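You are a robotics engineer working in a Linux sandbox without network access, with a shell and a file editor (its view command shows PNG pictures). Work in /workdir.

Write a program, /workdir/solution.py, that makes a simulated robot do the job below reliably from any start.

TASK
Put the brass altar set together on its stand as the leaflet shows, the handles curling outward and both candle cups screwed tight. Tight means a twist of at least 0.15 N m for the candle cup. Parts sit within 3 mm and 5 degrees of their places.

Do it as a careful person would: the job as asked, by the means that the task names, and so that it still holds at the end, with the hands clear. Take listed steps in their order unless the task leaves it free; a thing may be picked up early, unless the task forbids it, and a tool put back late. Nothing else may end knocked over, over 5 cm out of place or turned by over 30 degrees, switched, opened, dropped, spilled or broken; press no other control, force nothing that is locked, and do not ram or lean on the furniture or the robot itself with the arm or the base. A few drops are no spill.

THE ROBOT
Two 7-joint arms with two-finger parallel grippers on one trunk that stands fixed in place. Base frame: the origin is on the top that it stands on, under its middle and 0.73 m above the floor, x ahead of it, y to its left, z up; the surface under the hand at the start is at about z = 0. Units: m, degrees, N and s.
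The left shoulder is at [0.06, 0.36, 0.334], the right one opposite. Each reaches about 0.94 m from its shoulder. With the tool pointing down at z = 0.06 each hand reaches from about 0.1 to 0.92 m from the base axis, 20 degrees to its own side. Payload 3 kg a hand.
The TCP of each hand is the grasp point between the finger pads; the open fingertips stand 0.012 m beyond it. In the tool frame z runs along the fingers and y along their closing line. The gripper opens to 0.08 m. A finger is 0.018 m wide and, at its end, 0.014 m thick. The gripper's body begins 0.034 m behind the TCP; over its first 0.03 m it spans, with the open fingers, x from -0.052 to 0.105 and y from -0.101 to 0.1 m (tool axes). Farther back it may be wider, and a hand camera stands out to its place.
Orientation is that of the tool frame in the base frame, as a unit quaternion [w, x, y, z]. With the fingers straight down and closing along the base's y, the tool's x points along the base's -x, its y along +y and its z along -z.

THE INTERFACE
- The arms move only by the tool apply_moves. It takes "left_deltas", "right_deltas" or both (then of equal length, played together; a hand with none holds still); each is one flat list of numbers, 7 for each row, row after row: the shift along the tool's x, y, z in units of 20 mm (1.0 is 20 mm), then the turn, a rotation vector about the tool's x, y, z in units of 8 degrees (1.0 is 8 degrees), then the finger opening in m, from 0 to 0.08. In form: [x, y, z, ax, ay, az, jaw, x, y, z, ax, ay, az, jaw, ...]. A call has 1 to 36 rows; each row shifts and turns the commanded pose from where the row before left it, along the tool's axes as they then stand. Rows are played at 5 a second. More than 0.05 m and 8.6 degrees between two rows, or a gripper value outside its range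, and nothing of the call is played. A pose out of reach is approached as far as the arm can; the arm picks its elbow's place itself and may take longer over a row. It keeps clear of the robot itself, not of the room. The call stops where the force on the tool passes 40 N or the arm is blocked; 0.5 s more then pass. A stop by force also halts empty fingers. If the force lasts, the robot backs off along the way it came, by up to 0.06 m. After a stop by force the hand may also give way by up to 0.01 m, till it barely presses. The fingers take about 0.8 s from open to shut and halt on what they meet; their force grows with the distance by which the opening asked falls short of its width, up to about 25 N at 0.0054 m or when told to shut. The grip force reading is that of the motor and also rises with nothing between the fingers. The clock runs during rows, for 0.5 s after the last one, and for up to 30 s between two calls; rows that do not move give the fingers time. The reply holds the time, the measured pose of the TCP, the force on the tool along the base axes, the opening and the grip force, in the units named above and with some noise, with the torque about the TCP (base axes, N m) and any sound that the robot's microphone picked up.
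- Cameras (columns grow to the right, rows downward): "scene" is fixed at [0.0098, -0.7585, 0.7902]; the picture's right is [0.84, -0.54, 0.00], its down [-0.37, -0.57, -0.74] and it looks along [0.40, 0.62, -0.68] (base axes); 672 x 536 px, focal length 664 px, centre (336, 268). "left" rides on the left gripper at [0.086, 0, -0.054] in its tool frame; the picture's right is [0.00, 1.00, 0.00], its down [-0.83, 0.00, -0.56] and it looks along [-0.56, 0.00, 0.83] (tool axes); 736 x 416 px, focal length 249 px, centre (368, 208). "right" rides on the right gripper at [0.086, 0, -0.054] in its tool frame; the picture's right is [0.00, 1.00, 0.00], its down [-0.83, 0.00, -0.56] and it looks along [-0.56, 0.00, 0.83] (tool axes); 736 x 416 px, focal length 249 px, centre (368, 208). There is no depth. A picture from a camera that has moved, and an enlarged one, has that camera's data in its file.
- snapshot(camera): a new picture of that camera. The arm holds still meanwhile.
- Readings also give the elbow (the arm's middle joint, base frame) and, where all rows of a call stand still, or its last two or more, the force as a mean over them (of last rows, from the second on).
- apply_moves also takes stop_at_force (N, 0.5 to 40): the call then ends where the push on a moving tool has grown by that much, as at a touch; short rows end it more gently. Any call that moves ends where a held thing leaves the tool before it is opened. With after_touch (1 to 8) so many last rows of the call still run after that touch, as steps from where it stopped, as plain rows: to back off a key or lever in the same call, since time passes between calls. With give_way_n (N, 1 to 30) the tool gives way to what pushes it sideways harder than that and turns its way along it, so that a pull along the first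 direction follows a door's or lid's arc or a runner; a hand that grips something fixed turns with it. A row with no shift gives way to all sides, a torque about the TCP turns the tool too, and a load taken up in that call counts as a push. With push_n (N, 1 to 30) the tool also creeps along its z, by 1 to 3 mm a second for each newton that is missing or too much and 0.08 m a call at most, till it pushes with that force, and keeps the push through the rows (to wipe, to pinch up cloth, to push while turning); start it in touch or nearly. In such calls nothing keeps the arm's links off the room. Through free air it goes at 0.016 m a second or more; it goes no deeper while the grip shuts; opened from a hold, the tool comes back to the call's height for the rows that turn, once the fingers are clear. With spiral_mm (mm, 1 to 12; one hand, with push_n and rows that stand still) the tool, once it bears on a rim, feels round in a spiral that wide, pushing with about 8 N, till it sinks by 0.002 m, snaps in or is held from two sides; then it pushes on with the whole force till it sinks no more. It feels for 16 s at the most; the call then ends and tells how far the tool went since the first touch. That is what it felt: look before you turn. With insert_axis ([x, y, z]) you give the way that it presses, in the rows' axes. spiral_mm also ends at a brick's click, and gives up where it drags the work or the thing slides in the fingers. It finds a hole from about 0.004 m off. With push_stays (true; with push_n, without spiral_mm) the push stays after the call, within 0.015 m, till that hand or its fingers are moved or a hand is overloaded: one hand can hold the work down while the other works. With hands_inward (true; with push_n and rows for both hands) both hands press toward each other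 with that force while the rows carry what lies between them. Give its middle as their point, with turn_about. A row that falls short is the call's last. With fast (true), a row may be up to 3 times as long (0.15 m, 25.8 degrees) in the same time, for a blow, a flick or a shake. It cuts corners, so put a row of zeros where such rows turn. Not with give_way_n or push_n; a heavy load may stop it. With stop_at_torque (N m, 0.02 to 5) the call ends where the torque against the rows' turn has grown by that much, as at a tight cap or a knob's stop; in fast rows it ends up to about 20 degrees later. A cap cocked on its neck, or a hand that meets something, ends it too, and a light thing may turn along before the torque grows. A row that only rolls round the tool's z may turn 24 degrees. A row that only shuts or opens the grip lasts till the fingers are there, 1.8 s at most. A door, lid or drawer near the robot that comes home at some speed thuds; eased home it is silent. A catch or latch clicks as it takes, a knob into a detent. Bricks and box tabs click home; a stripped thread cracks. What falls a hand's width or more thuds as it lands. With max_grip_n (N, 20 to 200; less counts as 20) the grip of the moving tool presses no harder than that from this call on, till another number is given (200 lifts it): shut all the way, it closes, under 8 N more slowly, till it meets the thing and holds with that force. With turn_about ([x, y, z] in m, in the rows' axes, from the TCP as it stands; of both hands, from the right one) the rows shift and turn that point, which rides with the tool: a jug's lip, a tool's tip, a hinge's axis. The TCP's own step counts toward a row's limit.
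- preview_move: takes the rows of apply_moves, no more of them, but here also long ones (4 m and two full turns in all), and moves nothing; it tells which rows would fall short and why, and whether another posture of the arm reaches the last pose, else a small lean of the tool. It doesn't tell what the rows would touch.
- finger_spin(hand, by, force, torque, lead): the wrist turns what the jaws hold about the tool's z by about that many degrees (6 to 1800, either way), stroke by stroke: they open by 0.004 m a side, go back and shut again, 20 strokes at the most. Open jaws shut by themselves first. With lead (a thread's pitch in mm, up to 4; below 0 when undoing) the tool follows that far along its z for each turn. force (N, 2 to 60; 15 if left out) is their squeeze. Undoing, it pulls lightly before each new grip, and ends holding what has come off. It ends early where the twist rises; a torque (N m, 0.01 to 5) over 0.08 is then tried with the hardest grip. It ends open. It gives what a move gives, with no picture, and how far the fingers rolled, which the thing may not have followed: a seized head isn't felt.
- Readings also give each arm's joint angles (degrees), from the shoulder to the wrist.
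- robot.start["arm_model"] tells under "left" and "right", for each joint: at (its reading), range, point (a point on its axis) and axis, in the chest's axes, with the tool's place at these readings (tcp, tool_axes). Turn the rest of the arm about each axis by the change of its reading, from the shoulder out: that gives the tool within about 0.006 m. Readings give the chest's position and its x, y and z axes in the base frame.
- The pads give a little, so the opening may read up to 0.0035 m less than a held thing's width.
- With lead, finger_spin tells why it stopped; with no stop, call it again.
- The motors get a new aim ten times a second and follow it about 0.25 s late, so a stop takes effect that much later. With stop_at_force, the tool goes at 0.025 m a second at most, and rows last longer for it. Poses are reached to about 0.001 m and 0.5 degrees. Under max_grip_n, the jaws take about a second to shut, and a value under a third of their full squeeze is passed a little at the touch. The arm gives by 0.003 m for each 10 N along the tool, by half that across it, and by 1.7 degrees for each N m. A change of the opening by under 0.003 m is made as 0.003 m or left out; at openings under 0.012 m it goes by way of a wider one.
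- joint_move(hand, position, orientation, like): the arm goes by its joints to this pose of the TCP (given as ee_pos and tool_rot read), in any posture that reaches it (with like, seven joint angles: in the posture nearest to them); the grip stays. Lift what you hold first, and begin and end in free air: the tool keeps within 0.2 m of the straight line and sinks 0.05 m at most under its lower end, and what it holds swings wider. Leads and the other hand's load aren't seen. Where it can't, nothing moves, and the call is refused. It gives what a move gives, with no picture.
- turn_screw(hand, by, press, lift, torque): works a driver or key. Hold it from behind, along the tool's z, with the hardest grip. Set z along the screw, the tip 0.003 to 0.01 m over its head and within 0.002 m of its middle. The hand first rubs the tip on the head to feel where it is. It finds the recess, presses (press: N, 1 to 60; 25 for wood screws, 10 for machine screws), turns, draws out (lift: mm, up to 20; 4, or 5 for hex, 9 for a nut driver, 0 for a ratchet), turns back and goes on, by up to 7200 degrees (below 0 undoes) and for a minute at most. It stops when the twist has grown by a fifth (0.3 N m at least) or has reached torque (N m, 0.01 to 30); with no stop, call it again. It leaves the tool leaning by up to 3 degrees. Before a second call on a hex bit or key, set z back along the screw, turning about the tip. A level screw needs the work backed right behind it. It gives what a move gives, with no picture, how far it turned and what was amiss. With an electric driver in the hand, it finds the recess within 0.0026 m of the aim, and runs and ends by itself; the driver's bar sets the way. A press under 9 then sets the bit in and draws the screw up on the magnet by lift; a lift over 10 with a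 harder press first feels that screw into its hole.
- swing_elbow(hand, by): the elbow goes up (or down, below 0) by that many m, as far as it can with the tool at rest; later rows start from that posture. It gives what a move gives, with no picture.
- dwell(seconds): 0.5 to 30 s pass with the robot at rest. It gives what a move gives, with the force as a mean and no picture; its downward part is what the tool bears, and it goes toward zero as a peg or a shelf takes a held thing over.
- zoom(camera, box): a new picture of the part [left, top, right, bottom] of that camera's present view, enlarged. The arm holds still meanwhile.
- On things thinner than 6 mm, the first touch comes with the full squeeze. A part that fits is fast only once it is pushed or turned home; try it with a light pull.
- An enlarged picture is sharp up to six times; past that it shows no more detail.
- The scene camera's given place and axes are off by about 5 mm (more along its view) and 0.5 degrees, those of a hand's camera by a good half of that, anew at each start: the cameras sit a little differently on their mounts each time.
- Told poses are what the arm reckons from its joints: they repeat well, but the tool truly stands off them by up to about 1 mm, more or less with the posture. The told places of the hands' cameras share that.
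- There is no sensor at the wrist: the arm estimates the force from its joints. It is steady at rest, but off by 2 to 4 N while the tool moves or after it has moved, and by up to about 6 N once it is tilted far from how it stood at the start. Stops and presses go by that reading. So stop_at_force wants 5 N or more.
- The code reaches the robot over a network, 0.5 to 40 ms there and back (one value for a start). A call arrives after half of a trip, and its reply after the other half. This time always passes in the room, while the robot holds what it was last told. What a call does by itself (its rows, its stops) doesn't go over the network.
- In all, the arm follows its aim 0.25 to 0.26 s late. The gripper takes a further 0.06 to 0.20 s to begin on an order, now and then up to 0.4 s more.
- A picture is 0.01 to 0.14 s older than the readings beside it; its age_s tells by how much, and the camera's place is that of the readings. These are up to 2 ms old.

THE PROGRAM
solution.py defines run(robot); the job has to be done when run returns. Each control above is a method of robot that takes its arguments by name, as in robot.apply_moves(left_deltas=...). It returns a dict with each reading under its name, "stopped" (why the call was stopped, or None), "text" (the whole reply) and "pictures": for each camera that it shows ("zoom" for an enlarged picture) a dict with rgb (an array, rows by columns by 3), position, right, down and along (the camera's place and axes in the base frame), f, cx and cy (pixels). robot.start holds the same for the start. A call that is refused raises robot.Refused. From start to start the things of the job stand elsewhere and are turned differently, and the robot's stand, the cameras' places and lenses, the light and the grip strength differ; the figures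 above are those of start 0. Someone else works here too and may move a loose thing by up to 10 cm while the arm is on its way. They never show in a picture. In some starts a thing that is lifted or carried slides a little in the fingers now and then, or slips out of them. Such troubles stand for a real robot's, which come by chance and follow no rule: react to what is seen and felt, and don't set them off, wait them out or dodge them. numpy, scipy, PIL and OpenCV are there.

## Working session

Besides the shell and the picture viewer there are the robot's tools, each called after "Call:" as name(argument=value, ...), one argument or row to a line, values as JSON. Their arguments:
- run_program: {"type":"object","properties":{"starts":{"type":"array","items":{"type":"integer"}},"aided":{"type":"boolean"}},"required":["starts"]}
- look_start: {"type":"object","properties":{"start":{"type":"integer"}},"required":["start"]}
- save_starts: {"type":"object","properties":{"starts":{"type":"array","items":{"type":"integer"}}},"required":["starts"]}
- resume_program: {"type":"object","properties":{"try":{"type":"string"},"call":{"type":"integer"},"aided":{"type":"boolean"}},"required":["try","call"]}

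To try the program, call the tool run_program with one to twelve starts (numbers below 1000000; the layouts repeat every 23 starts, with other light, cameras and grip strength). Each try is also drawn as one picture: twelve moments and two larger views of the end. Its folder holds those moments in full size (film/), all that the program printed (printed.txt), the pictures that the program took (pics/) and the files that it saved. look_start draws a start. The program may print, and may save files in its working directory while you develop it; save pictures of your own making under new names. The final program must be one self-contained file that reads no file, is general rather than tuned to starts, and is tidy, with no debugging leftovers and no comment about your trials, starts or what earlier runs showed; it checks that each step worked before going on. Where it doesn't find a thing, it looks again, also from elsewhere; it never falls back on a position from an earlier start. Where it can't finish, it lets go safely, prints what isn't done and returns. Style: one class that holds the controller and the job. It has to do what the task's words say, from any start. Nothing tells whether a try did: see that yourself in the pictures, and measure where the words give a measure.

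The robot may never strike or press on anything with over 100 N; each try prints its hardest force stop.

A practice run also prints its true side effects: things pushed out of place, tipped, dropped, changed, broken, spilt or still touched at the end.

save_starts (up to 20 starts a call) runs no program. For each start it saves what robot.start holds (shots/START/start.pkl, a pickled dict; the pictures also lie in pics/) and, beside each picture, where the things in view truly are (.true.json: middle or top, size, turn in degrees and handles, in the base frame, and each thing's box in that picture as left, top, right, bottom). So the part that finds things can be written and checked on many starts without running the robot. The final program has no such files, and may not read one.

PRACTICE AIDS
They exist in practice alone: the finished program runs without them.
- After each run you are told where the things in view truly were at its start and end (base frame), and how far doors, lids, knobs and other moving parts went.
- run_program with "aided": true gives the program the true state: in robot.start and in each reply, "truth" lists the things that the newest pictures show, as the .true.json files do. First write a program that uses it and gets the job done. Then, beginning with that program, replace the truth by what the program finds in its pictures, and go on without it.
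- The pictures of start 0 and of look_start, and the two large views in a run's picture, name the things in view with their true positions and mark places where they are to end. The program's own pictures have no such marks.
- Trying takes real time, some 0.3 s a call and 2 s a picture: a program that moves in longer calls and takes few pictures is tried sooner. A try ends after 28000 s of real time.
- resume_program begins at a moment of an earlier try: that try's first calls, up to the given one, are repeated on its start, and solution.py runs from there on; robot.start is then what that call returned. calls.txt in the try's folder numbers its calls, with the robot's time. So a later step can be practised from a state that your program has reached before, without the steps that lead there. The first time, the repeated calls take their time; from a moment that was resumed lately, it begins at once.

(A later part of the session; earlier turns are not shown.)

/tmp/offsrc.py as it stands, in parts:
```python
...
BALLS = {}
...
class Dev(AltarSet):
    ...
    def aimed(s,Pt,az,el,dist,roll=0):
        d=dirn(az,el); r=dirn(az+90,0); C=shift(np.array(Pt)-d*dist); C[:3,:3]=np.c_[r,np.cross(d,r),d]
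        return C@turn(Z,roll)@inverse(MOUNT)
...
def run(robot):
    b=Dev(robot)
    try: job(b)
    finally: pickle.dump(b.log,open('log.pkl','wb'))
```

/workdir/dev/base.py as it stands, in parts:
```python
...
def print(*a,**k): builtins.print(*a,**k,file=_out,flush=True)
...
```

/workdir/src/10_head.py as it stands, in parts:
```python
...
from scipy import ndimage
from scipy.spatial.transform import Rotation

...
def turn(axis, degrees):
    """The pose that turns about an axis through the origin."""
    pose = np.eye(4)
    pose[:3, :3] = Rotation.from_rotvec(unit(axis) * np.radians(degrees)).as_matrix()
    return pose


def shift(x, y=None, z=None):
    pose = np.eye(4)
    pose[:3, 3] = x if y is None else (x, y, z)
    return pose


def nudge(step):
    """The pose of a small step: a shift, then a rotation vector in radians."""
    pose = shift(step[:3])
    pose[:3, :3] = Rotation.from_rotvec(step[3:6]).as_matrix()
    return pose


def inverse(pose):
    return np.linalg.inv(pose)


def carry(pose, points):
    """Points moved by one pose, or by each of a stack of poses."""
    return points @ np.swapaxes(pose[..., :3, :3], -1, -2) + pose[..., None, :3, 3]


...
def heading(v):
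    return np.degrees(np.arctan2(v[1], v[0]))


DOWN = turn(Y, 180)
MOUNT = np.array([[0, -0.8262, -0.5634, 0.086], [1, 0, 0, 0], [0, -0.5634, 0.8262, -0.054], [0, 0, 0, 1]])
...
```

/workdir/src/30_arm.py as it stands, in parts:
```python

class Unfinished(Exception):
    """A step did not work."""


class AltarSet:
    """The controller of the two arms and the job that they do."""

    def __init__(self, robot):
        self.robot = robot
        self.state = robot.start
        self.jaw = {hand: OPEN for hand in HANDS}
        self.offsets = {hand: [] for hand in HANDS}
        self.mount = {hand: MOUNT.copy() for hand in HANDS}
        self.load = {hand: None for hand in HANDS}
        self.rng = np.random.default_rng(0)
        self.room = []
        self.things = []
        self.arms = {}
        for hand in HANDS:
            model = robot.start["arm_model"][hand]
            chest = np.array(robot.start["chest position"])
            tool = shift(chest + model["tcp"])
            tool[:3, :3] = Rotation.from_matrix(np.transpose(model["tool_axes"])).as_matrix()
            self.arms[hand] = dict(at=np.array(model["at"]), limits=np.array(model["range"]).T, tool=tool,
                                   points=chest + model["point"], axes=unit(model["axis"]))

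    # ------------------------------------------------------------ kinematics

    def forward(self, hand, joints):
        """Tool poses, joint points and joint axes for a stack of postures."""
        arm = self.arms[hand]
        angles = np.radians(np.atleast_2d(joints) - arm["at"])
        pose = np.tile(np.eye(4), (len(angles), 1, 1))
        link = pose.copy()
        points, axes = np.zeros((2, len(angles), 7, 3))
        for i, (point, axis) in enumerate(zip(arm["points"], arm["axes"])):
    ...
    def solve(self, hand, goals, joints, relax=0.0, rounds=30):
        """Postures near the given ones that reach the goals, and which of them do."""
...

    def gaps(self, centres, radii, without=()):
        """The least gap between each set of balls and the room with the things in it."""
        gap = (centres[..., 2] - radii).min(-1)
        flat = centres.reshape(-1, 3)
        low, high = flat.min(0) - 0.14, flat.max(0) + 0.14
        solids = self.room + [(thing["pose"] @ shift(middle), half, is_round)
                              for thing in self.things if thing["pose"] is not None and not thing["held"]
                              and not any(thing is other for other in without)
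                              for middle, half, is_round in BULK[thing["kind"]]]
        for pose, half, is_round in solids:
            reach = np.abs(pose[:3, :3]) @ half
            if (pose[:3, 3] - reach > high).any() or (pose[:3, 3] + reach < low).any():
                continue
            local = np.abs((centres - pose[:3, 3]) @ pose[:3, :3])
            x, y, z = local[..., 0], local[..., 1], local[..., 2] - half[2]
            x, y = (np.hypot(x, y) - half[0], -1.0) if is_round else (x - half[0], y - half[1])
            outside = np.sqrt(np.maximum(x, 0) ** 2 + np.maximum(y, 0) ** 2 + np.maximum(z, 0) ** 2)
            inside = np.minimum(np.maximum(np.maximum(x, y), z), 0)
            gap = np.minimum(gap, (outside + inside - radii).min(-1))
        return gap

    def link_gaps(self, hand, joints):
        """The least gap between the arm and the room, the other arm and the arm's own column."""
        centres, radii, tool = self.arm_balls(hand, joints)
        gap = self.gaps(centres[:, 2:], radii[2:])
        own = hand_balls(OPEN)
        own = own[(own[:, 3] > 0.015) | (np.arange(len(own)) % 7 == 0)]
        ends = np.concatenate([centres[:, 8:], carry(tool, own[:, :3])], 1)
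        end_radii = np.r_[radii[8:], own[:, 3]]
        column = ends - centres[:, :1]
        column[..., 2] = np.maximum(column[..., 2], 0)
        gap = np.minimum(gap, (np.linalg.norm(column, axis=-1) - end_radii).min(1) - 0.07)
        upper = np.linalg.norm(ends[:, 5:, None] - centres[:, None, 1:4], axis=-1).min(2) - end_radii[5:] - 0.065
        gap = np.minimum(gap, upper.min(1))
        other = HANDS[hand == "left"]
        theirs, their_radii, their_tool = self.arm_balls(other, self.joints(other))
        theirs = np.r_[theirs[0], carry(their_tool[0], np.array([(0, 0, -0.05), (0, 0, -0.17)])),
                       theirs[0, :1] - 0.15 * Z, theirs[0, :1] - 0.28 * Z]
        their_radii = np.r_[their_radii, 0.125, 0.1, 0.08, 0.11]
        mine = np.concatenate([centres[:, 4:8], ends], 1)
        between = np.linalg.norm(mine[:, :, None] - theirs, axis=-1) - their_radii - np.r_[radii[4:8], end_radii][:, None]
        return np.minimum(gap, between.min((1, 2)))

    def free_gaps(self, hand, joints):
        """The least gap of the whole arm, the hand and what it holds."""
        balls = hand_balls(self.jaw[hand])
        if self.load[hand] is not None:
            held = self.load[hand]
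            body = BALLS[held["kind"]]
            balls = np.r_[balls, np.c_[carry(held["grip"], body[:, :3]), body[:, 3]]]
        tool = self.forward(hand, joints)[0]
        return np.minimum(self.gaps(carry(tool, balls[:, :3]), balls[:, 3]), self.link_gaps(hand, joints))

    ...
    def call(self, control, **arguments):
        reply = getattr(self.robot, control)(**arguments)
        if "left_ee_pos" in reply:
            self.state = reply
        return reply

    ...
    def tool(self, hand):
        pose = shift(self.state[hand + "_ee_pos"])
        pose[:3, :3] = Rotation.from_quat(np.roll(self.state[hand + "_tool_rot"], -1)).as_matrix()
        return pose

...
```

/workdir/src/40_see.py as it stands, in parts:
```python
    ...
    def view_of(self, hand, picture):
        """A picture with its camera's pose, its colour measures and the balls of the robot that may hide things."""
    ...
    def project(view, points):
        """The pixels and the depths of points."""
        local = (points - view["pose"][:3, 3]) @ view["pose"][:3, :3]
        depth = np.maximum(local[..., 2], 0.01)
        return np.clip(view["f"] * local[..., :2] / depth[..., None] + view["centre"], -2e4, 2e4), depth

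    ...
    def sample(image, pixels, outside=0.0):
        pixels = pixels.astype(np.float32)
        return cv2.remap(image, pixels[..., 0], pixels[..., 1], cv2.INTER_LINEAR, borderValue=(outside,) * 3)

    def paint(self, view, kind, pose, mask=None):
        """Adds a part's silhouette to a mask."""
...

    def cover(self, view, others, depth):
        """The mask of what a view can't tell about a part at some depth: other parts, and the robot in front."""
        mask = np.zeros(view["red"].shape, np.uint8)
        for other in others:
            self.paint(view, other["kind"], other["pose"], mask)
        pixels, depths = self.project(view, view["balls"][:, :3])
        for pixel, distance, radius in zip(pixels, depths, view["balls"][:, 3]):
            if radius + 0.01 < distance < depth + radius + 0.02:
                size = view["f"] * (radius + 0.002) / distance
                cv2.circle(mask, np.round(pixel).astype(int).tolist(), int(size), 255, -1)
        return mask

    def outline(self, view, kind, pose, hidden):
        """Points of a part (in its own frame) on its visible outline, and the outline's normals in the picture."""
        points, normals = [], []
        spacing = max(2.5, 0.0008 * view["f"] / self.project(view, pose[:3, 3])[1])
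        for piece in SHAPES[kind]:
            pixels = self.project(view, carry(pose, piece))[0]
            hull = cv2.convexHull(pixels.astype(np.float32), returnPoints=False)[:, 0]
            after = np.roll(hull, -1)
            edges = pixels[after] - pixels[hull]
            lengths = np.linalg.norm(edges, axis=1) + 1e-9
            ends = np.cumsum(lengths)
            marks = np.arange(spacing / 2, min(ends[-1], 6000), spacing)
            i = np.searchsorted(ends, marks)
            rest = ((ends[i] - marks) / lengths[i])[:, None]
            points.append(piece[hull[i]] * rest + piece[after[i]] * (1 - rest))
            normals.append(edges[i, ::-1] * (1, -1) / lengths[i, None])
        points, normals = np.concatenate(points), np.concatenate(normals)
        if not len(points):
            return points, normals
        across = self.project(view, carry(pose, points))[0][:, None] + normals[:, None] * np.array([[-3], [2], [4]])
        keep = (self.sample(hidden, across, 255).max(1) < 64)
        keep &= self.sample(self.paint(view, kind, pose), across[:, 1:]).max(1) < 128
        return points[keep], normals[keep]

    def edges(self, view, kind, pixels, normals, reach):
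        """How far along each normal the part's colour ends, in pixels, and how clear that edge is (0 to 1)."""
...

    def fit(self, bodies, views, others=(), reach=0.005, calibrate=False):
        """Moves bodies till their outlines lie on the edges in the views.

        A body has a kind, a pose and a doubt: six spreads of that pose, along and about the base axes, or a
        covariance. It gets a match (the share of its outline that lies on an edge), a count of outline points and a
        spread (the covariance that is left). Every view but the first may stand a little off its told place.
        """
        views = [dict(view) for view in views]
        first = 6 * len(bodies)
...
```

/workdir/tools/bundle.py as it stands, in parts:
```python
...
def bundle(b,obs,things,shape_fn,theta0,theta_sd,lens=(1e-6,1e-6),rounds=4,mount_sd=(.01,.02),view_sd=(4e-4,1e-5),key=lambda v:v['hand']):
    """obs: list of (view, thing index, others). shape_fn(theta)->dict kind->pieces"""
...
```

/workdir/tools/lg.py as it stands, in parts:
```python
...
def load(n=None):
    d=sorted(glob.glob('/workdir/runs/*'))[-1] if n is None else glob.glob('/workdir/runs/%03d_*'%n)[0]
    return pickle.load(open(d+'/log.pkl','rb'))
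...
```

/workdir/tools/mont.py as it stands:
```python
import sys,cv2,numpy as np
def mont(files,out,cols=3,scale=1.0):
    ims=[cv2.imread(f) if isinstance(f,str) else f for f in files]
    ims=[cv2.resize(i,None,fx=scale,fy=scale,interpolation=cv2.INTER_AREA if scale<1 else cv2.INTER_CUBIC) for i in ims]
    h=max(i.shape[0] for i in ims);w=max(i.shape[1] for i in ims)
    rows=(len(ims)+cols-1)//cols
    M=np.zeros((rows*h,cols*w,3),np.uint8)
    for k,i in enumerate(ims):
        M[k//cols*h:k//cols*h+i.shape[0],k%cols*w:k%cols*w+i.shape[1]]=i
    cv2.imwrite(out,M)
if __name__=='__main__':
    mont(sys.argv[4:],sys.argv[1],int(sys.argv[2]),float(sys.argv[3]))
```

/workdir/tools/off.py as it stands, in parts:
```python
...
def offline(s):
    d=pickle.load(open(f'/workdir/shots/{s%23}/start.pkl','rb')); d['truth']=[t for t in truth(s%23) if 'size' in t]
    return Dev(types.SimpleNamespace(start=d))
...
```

View /workdir/pics/m1.png

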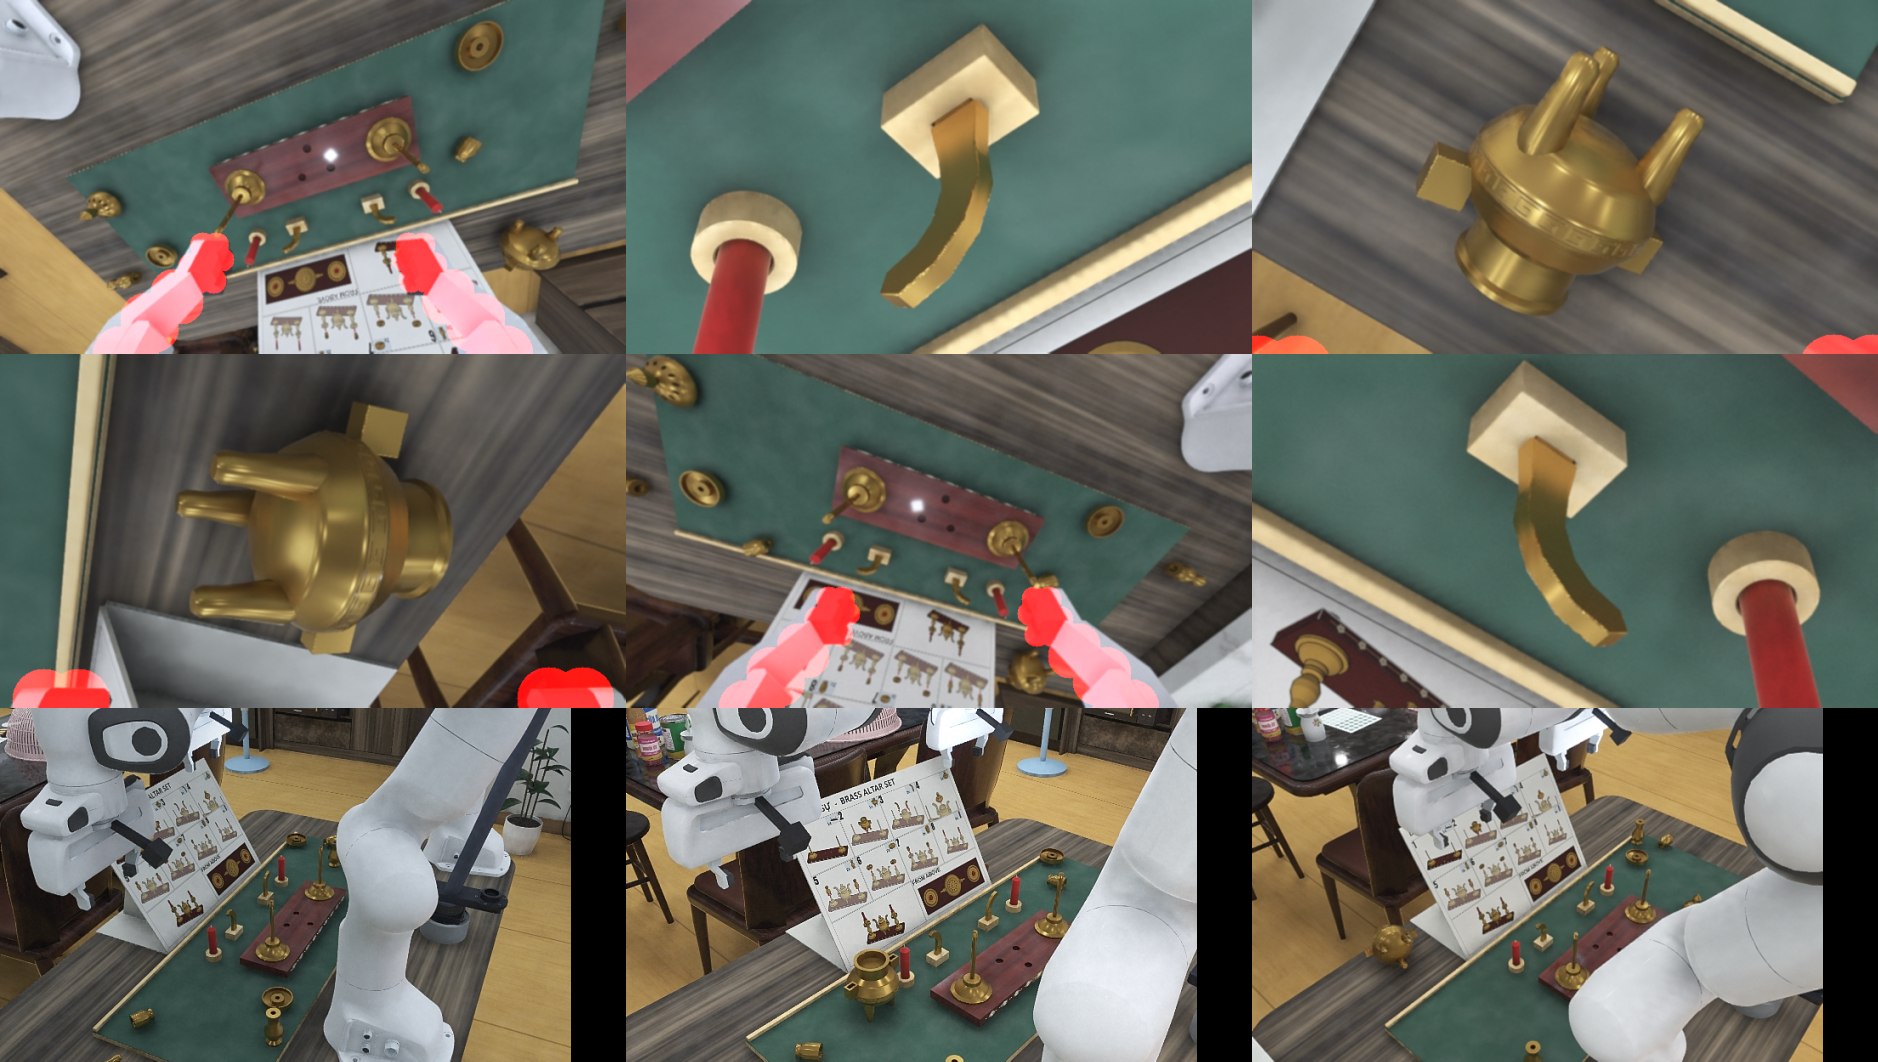

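```bash
cd /workdir && python3 - <<'EOF'
import sys; sys.path.insert(0,'tools')
from mont import mont
mont([f'shots/{s}/pics/000_{c}.png' for s in (0,19) for c in ('left','right')],'pics/m1.png',2,1.25)
EOF
```

```text
(no output)
```

View /workdir/pics/m1.png

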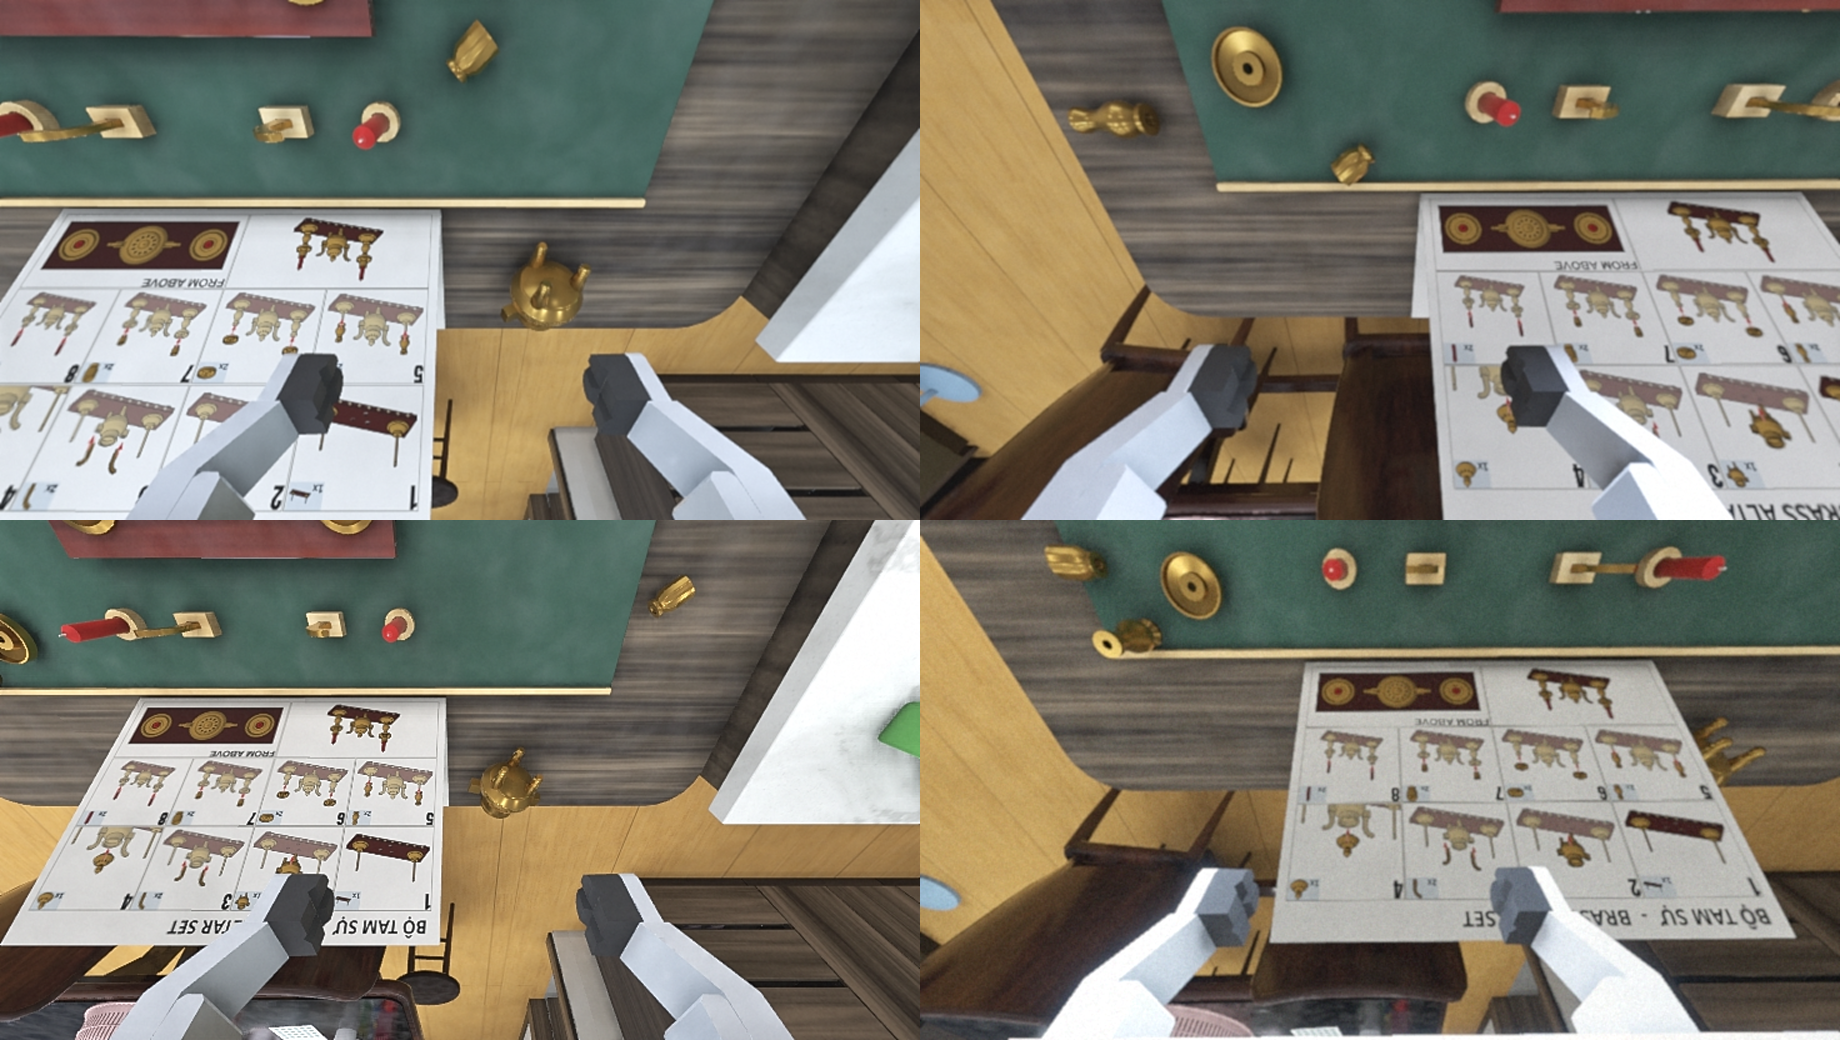

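```bash
cd /workdir
cat > src/20_shapes.py <<'EOF'


# ---------------------------------------------------------------- the things
# A shape is a list of convex pieces, each given by its corner points. A part's z runs up from its foot.

def lathe(profile, sides, x=0.0, y=0.0):
    """The pieces of a turned body, from its profile of (radius, height) in mm."""
    profile = np.array(profile, float)
    steps = np.diff(profile, axis=0)
    hollows = 1 + np.flatnonzero(steps[:-1, 0] * steps[1:, 1] < steps[:-1, 1] * steps[1:, 0])
    angles = np.linspace(0, 2 * np.pi, sides, endpoint=False)
    runs = [profile[a:b + 1] for a, b in zip([0, *hollows], [*hollows, len(profile)])]
    return [np.concatenate([np.c_[x + r * np.cos(angles), y + r * np.sin(angles), np.full(sides, z)]
                            for r, z in run]) / 1000 for run in runs if run[-1, 1] > run[0, 1]]


def plate(corners, thickness):
    """A piece from its corners (y, z) and its thickness along x, in mm."""
    return np.array([(x, y, z) for y, z in corners for x in (-thickness / 2, thickness / 2)]) / 1000


def block(xs, ys, zs):
    """A piece from its spans in mm."""
    return np.array([(x, y, z) for x in xs for y in ys for z in zs]) / 1000


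ROD_Y, ROD_TOP, COLLAR, PLINTH, BOARD = 0.122, 0.146, 0.052, 0.024, 0.012
EAR_Y, EAR_TOP = 0.046, 0.0793
PROFILES = {
    "stand": [(33.9, 27.9), (33.9, 28), (27.5, 31), (25, 37), (13.7, 46.5), (13.7, 52), (3.7, 52), (3.7, 143.7),
              (2.5, 146)],
    "censer": [(8, 27), (22, 30), (33.7, 35.5), (42, 49.3), (42, 59.5), (35.3, 73.2), (25.5, 79.3), (25.5, 99.9),
               (28.1, 99.9), (28.1, 102.9)],
    "leg": [(5.5, 0.2), (5.5, 9), (7.6, 23), (9.5, 36)],
    "lid": [(18.5, 0), (21.3, 2), (21.3, 8), (28, 8), (28, 10.4), (24.3, 17.4), (13.6, 26.2), (4.9, 28.3), (4.9, 31.2),
            (9.5, 35.2), (9.5, 45), (1, 55)],
    "stem": [(13.95, 0), (13.95, 4), (9, 8), (16.8, 21.5), (16.1, 30.5), (9.5, 43), (8.4, 55), (12, 60.1), (12, 66)],
    "pan": [(14, 0), (14, 4.2), (28.05, 8), (28.05, 18)],
    "cup": [(11, 0), (11, 2.9), (9, 6), (14.25, 14.1), (14.25, 36.1)],
    "candle": [(6, 0), (8, 3), (8, 70), (3, 75)],
    "ring": [(15.7, 0), (15.7, 14)],
}
HANDLE_RUNGS = [((-7.5, 12), (7.5, 12)), ((-6.4, 28.3), (4.8, 29.1)), ((-7.5, 41.2), (4, 41)),
                ((-2.9, 57.3), (7, 51.6)), ((6.4, 66.4), (12.2, 56.9)), ((17.8, 69.5), (18, 58.7)),
                ((23.1, 65.4), (21.2, 59.8))]
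ROUND = ("lid", "stem", "pan", "cup", "candle")


def build_shapes(sides):
    shapes = {kind: lathe(PROFILES[kind], sides) for kind in ("censer", "ring", *ROUND)}
    shapes["stand"] = [piece for side in (-1, 1) for piece in lathe(PROFILES["stand"], sides, y=side * 1000 * ROD_Y)]
    for angle in np.radians((60, 180, 300)):
        shapes["censer"] += lathe(PROFILES["leg"], sides // 2, 29 * np.cos(angle), 29 * np.sin(angle))
    shapes["censer"] += [block((-6.5, 6.5), (side * 36.5, side * 55.5), (59.8, 1000 * EAR_TOP)) for side in (-1, 1)]
    shapes["handle"] = [block((-3, 3), (-6, 6), (0, 12))]
    shapes["handle"] += [plate(a + b, 6) for a, b in zip(HANDLE_RUNGS, HANDLE_RUNGS[1:])]
    shapes["block"] = [block((-12.3, 12.3), (-18.3, 18.3), (-2, 12))]
    shapes["plinth"] = [block((-52, 52), (-165, 165), (0, 1000 * PLINTH))]
    shapes["leaflet"] = [carry(turn(Z, -90), plate([(-97, 0), (97, 0), (97, 265), (90, 265), (-97, 6)], 420))]
    shapes["board"] = [block((-120, 200), (-430, 430), (-1000 * BOARD, 0)), block((189, 200), (-430, 430), (0, 16))]
    shapes["furniture"] = [block((-600, 450), (593, 1200), (-700, 85)), block((-600, 450), (640, 1200), (0, 150)),
                           block((-50, 400), (640, 1200), (0, 290)), block((430, 1000), (-900, 200), (-700, 220))]
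    shapes["mast"] = [block((-90, 30), (-60, 60), (0, 1100))]
    return shapes


def build_solid(pieces):
    """The face planes of each piece, the middle and half size of the whole, and points on its skin."""
    hulls = [ConvexHull(piece) for piece in pieces]
    skin = np.concatenate([hull.points[hull.simplices[:, i]] * t + hull.points[hull.simplices[:, i - 1]] * (1 - t)
                           for hull in hulls for i in range(3) for t in (0, 0.25, 0.5, 0.75)])
    low, high = skin.min(0), skin.max(0)
    return dict(planes=[np.unique(hull.equations.round(6), axis=0) for hull in hulls], middle=(low + high) / 2,
                half=(high - low) / 2, skin=skin[np.unique((skin / 0.009).round(), axis=0, return_index=True)[1]])


SHAPES = build_shapes(40)
SOLIDS = {kind: build_solid(pieces) for kind, pieces in build_shapes(16).items()}
SCENERY = ("plinth", "leaflet", "board", "furniture", "mast")

# The ways to hold each part: the point between the pads (y, z in mm), the width there (mm), how far toward the
# fingertips that point lies (mm), the hand's headings about the part's z, its tilts from that z, and a cost.
ALL_ROUND = range(0, 360, 15)
HOLDS = {
    "censer": [((0, 89.7), 51, 3, ALL_ROUND, (0, 10, -10, 20, -20, 70, -70, 80, -80, 90, -90), 0)],
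    "lid": [((0, 40), 19, 4, ALL_ROUND, (0, 15, -15, 30, -30, 45, -45, 60, -60, 75, -75, 90, -90), 0)],
    "stem": [((0, 62), 24, 4, ALL_ROUND, (0, 15, -15, 30, -30), 0),
             ((0, 27), 33, 4, ALL_ROUND, (45, -45, 60, -60, 75, -75, 90, -90, 120, -120, 135, -135), 0.3)],
    "pan": [((0, 13), 56, 4, ALL_ROUND, (0, 10, -10, 20, -20, 30, -30, 45, -45, 60, -60), 0)],
    "cup": [((0, 26), 28.5, 4, ALL_ROUND, (0, 15, -15, 30, -30, 40, -40, 50, -50, 60, -60, 75, -75, 90, -90,
                                           120, -120, 135, -135, 150, -150), 0)],
    "candle": [((0, 54), 16, 3, ALL_ROUND, (0, 15, -15, 30, -30), 0),
               ((0, 45), 16, 7, ALL_ROUND, (45, -45, 60, -60, 75, -75, 90, -90), 0.3)],
    "handle": [((-1, 45), 6, 3, (90, 270), (0, 15, -15, 30, -30, 45, -45, 60, -60, 90, -90), 0),
               ((-1.3, 35), 11.4, 10, (0, 180), (60, -60, 75, -75, 90, -90), 1)],
}


def build_grips(holds):
    """Tool poses in the part's frame, with their widths, costs and styles; a style's grips differ only in heading."""
    rows = [(shift(0, y / 1000, z / 1000) @ turn(Z, angle) @ turn(Y, tilt) @ DOWN @ shift(0, 0, -depth / 1000),
             width / 1000, cost + abs(tilt) / 60, 1000 * number + tilt)
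            for number, ((y, z), width, depth, angles, tilts, cost) in enumerate(holds)
            for tilt in tilts for angle in angles]
    return dict(zip(("tools", "widths", "costs", "styles"), map(np.array, zip(*rows))))


GRIPS = {kind: build_grips(holds) for kind, holds in HOLDS.items()}
EOF
python3 - <<'EOF'
s=open('/workdir/src/10_head.py').read()
s=s.replace("from scipy.spatial.transform","from scipy.spatial import ConvexHull\nfrom scipy.spatial.transform")
s=s.replace('''DOWN = turn(Y, 180)''','''def about(point, move):
    """The same move, with its turn about a point."""
    return shift(point) @ move @ shift(-np.asarray(point))


DOWN = turn(Y, 180)''')
open('/workdir/src/10_head.py','w').write(s)
s=open('/workdir/src/30_arm.py').read()
s=s.replace('''

class Unfinished(Exception):
    """A step did not work."""

''','\n')
s=s.replace("        self.room = []\n","")
a=s.index("    def gaps("); z=s.index("    def link_gaps")
s=s[:a]+'''    def gaps(self, centres, radii, without=()):
        """The least gap, up to 0.04, between each set of balls and the table with the things on it."""
        flat = centres.reshape(-1, 3)
        sizes = np.broadcast_to(radii, centres.shape[:-1]).ravel()
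        gap = np.minimum(flat[:, 2] - sizes, 0.04)
        low, high = flat.min(0) - sizes.max() - 0.04, flat.max(0) + sizes.max() + 0.04
        for thing in self.others(*without):
            pose, solid = thing["pose"], SOLIDS[thing["kind"]]
            middle, extent = self.middle(thing), np.abs(pose[:3, :3]) @ solid["half"]
            if thing["hand"] or (middle - extent > high).any() or (middle + extent < low).any():
                continue
            local = (flat - pose[:3, 3]) @ pose[:3, :3]
            near = np.flatnonzero((np.abs(local - solid["middle"]) - solid["half"]).max(1) - sizes < gap)
            for planes in solid["planes"] if len(near) else ():
                outside = (local[near] @ planes[:, :3].T + planes[:, 3]).max(1)
                gap[near] = np.minimum(gap[near], outside - sizes[near])
        return gap.reshape(centres.shape[:-1]).min(-1)

'''+s[z:]
s=s.replace('''            held = self.load[hand]
            body = BALLS[held["kind"]]
            balls = np.r_[balls, np.c_[carry(held["grip"], body[:, :3]), body[:, 3]]]
''','''            skin = carry(self.load[hand]["grip"], SOLIDS[self.load[hand]["kind"]]["skin"])
            balls = np.r_[balls, np.c_[skin, np.zeros(len(skin))]]
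''')
s=s.replace('''    # ------------------------------------------------------------ kinematics
''','''    def add(self, kind, pose):
        """Notes a thing. While a hand holds it, its grip is its pose in that hand's tool frame."""
        self.things.append(dict(kind=kind, pose=pose, hand=None, grip=None, done=False))
        return self.things[-1]

    def others(self, *things):
        return [other for other in self.things if not any(other is thing for thing in things)]

    @staticmethod
    def middle(thing):
        return carry(thing["pose"], SOLIDS[thing["kind"]]["middle"][None])[0]

    # ------------------------------------------------------------ kinematics
''')
open('/workdir/src/30_arm.py','w').write(s)

s=open('/workdir/src/40_see.py').read()
a=s.index("    def cover("); z=s.index("    def outline(")
s=s[:a]+'''    def cover(self, view, others, depth):
        """The mask of what a view can't tell about a part at some depth: other parts, and the robot in front."""
        mask = np.zeros(view["red"].shape, np.uint8)
        for other in others:
            if other["kind"] not in SCENERY:
                self.paint(view, other["kind"], view["tool"] @ other["grip"] if other["hand"] else other["pose"], mask)
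        pixels, depths = self.project(view, view["balls"][:, :3])
        for pixel, distance, radius in zip(pixels, depths, view["balls"][:, 3]):
            if radius + 0.01 < distance < depth + radius + 0.02:
                size = view["f"] * (radius + 0.0015) / distance
                cv2.circle(mask, np.round(pixel).astype(int).tolist(), int(size), 255, -1)
        return mask

    def prepare(self, views, thing):
        """Views with what hides a thing in them; for a held thing they stand in the tool frame."""
        prepared = []
        for view in views:
            frame = inverse(view["tool"]) if thing["hand"] else np.eye(4)
            place = view["tool"][:3, 3] if thing["hand"] else self.middle(thing)
            hidden = self.cover(view, self.others(thing), self.project(view, place)[1])
            prepared.append(dict(view, hidden=hidden, pose=frame @ view["pose"]))
        return prepared

'''+s[z:]
s=s.replace("def outline(self, view, kind, pose, hidden):","def outline(self, view, kind, pose):").replace("keep = (self.sample(hidden, across, 255).max(1) < 64)",'keep = self.sample(view["hidden"], across, 255).max(1) < 64')
a=s.index("    def fit(")
s=s[:a]+'''    def residuals(self, view, kind, pose, pivot, width):
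        """For each outline point: how it answers to a step of the part and of the camera, its distance from the
        edge that is found within some width, how clear that edge is, and how exact it can be."""
        points, normals = self.outline(view, kind, pose)
        if len(points) < 3:
            return np.zeros((0, 15))
        points = carry(pose, points)
        pixels, depth = self.project(view, points)
        pixel_size = depth / view["f"]
        offsets, clear = self.edges(view, kind, pixels, normals, max(3, width / pixel_size.mean()))
        local = np.c_[normals, -(normals * (pixels - view["centre"])).sum(1) / view["f"]]
        push = local @ view["pose"][:3, :3].T
        return np.c_[push, np.cross(points - pivot, push), -local, np.cross(local, carry(inverse(view["pose"]), points)),
                     offsets * pixel_size, clear, np.maximum(0.0002, 0.6 * pixel_size)]

    def fit(self, kind, pose, views, doubt, pivot=None, reach=0.005, calibrate=False):
        """Moves a part till its outline lies on the edges in prepared views.

        The doubt is the spread of its pose along (m) and about (degrees) the axes, about a pivot. Each of several
        views may stand a little off its told place. The result has the pose, the match (the share of the outline
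        that lies on an edge), the count of outline points and, when calibrating, the step of the camera's mount.
        """
        views = [dict(view) for view in views]
        pivot = carry(pose, SOLIDS[kind]["middle"][None])[0] if pivot is None else np.array(pivot, float)
        prior = np.diag(np.r_[doubt[:3], np.radians(doubt[3:]), [0.004] * 3 + [0.01] * 3 if calibrate else [1e-7] * 6,
                              [3e-4 if len(views) > 1 else 1e-7] * (3 * len(views))] ** -2.0)
        total = np.zeros(len(prior))
        for width in (*np.geomspace(reach, 0.0008, 6), 0.0008):
            found = [self.residuals(view, kind, pose, pivot, width) for view in views]
            owners = np.repeat(np.eye(len(views)), [len(part) for part in found], 0)
            found = np.concatenate(found)
            if len(found) < 10:
                return dict(pose=pose, match=0.0, count=0, mount=np.eye(4))
            rows = np.c_[found[:, :12], -(owners[:, :, None] * found[:, None, :3]).reshape(len(found), -1)]
            errors, clear, scales = found[:, 12:].T
            step = np.zeros(len(prior))
            for slack in (1.0, 0.5, 0.3, 0.25, 0.25):
                misses = (errors - rows @ step) / np.maximum(scales, slack * width)
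                weights = clear / (1 + misses ** 2) ** 2 / (4 * scales + width / 2) ** 2
                step = np.linalg.solve(prior + rows.T @ (rows * weights[:, None]),
                                       rows.T @ (weights * errors) - prior @ total)
            total += step
            pose = about(pivot, nudge(step)) @ pose
            pivot = pivot + step[:3]
            for view, offset in zip(views, step[12:].reshape(-1, 3)):
                view["pose"] = shift(offset) @ view["pose"] @ nudge(step[6:12])
        good = (clear > 0.3) & (np.abs(errors - rows @ step) < 0.0002 + 1.5 * scales)
        return dict(pose=pose, match=good.mean(), count=len(good), mount=nudge(total[6:12]))

    def photo(self, hand, points=None, margin=0.015):
        """A view from the hand's camera, enlarged to take in some points with a margin around them."""
        full = self.robot.start["pictures"][hand]
        size = np.array(full["rgb"].shape[1::-1])
        zoom = 1.0
        if points is not None:
            pixels, depth = self.project(dict(pose=self.tool(hand) @ self.mount[hand], f=full["f"], centre=size / 2),
                                         np.array(points))
            border = full["f"] * margin / depth[:, None]
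            low, high = np.clip((pixels - border).min(0), 0, size), np.clip((pixels + border).max(0), 0, size)
            zoom = min(5.5, (size / (high - low + 1)).min())
        if zoom < 1.1:
            return self.view_of(hand, self.call("snapshot", camera=hand)["pictures"][hand])
        half = size / zoom / 2
        middle = np.clip((low + high) / 2, half, size - half)
        box = np.r_[middle - half, middle + half].round().astype(int).tolist()
        return self.view_of(hand, self.call("zoom", camera=hand, box=box)["pictures"]["zoom"])

    @staticmethod
    def aim(point, bearing, dip, distance, roll=0):
        """The tool pose that makes its camera look at a point along a bearing, dipping below the level."""
        camera = shift(point) @ turn(Z, bearing + 90) @ turn(X, 90 + dip) @ shift(0, 0, -distance) @ turn(Z, roll)
        return camera @ inverse(MOUNT)
'''
open('/workdir/src/40_see.py','w').write(s)
EOF
cat > /tmp/t8.py <<'EOF'
exec(open('/workdir/tools/off.py').read())
b=offline(0)
for az,el in((0,56),(40,30),(180,80)):
    print(np.abs(b.aim([.3,0,0],az,el,.2)-b.aimed([.3,0,0],az,el,.2)).max())
print({k:(len(v['skin']),[len(p) for p in v['planes']]) for k,v in SOLIDS.items()}); print({k:len(g['costs']) for k,g in GRIPS.items()})
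print(SHAPES['leaflet'][0])
EOF
python3 /tmp/t8.py
```

```text
1.801011483779948e-16
2.220446049250313e-16
3.3306690738754696e-16
{'censer': (449, [98, 18, 18, 10, 18, 10, 18, 10, 18, 6, 6]), 'ring': (58, [18]), 'lid': (145, [34, 66, 18, 50]), 'stem': (98, [34, 50, 18, 34]), 'pan': (93, [18, 34]), 'cup': (55, [34, 34]), 'candle': (42, [50]), 'stand': (266, [34, 34, 18, 34, 34, 34, 18, 34]), 'handle': (27, [6, 6, 6, 6, 6, 6, 6]), 'block': (26, [6]), 'plinth': (58, [6]), 'leaflet': (56, [7]), 'board': (61, [6, 6]), 'furniture': (248, [6, 6, 6, 6]), 'mast': (62, [6])}
{'censer': 264, 'lid': 312, 'stem': 408, 'pan': 264, 'cup': 504, 'candle': 312, 'handle': 34}
[[-0.097  0.21   0.   ]
 [-0.097 -0.21   0.   ]
 [ 0.097  0.21   0.   ]
 [ 0.097 -0.21   0.   ]
 [ 0.097  0.21   0.265]
 [ 0.097 -0.21   0.265]
 [ 0.09   0.21   0.265]
 [ 0.09  -0.21   0.265]
 [-0.097  0.21   0.006]
 [-0.097 -0.21   0.006]]
```

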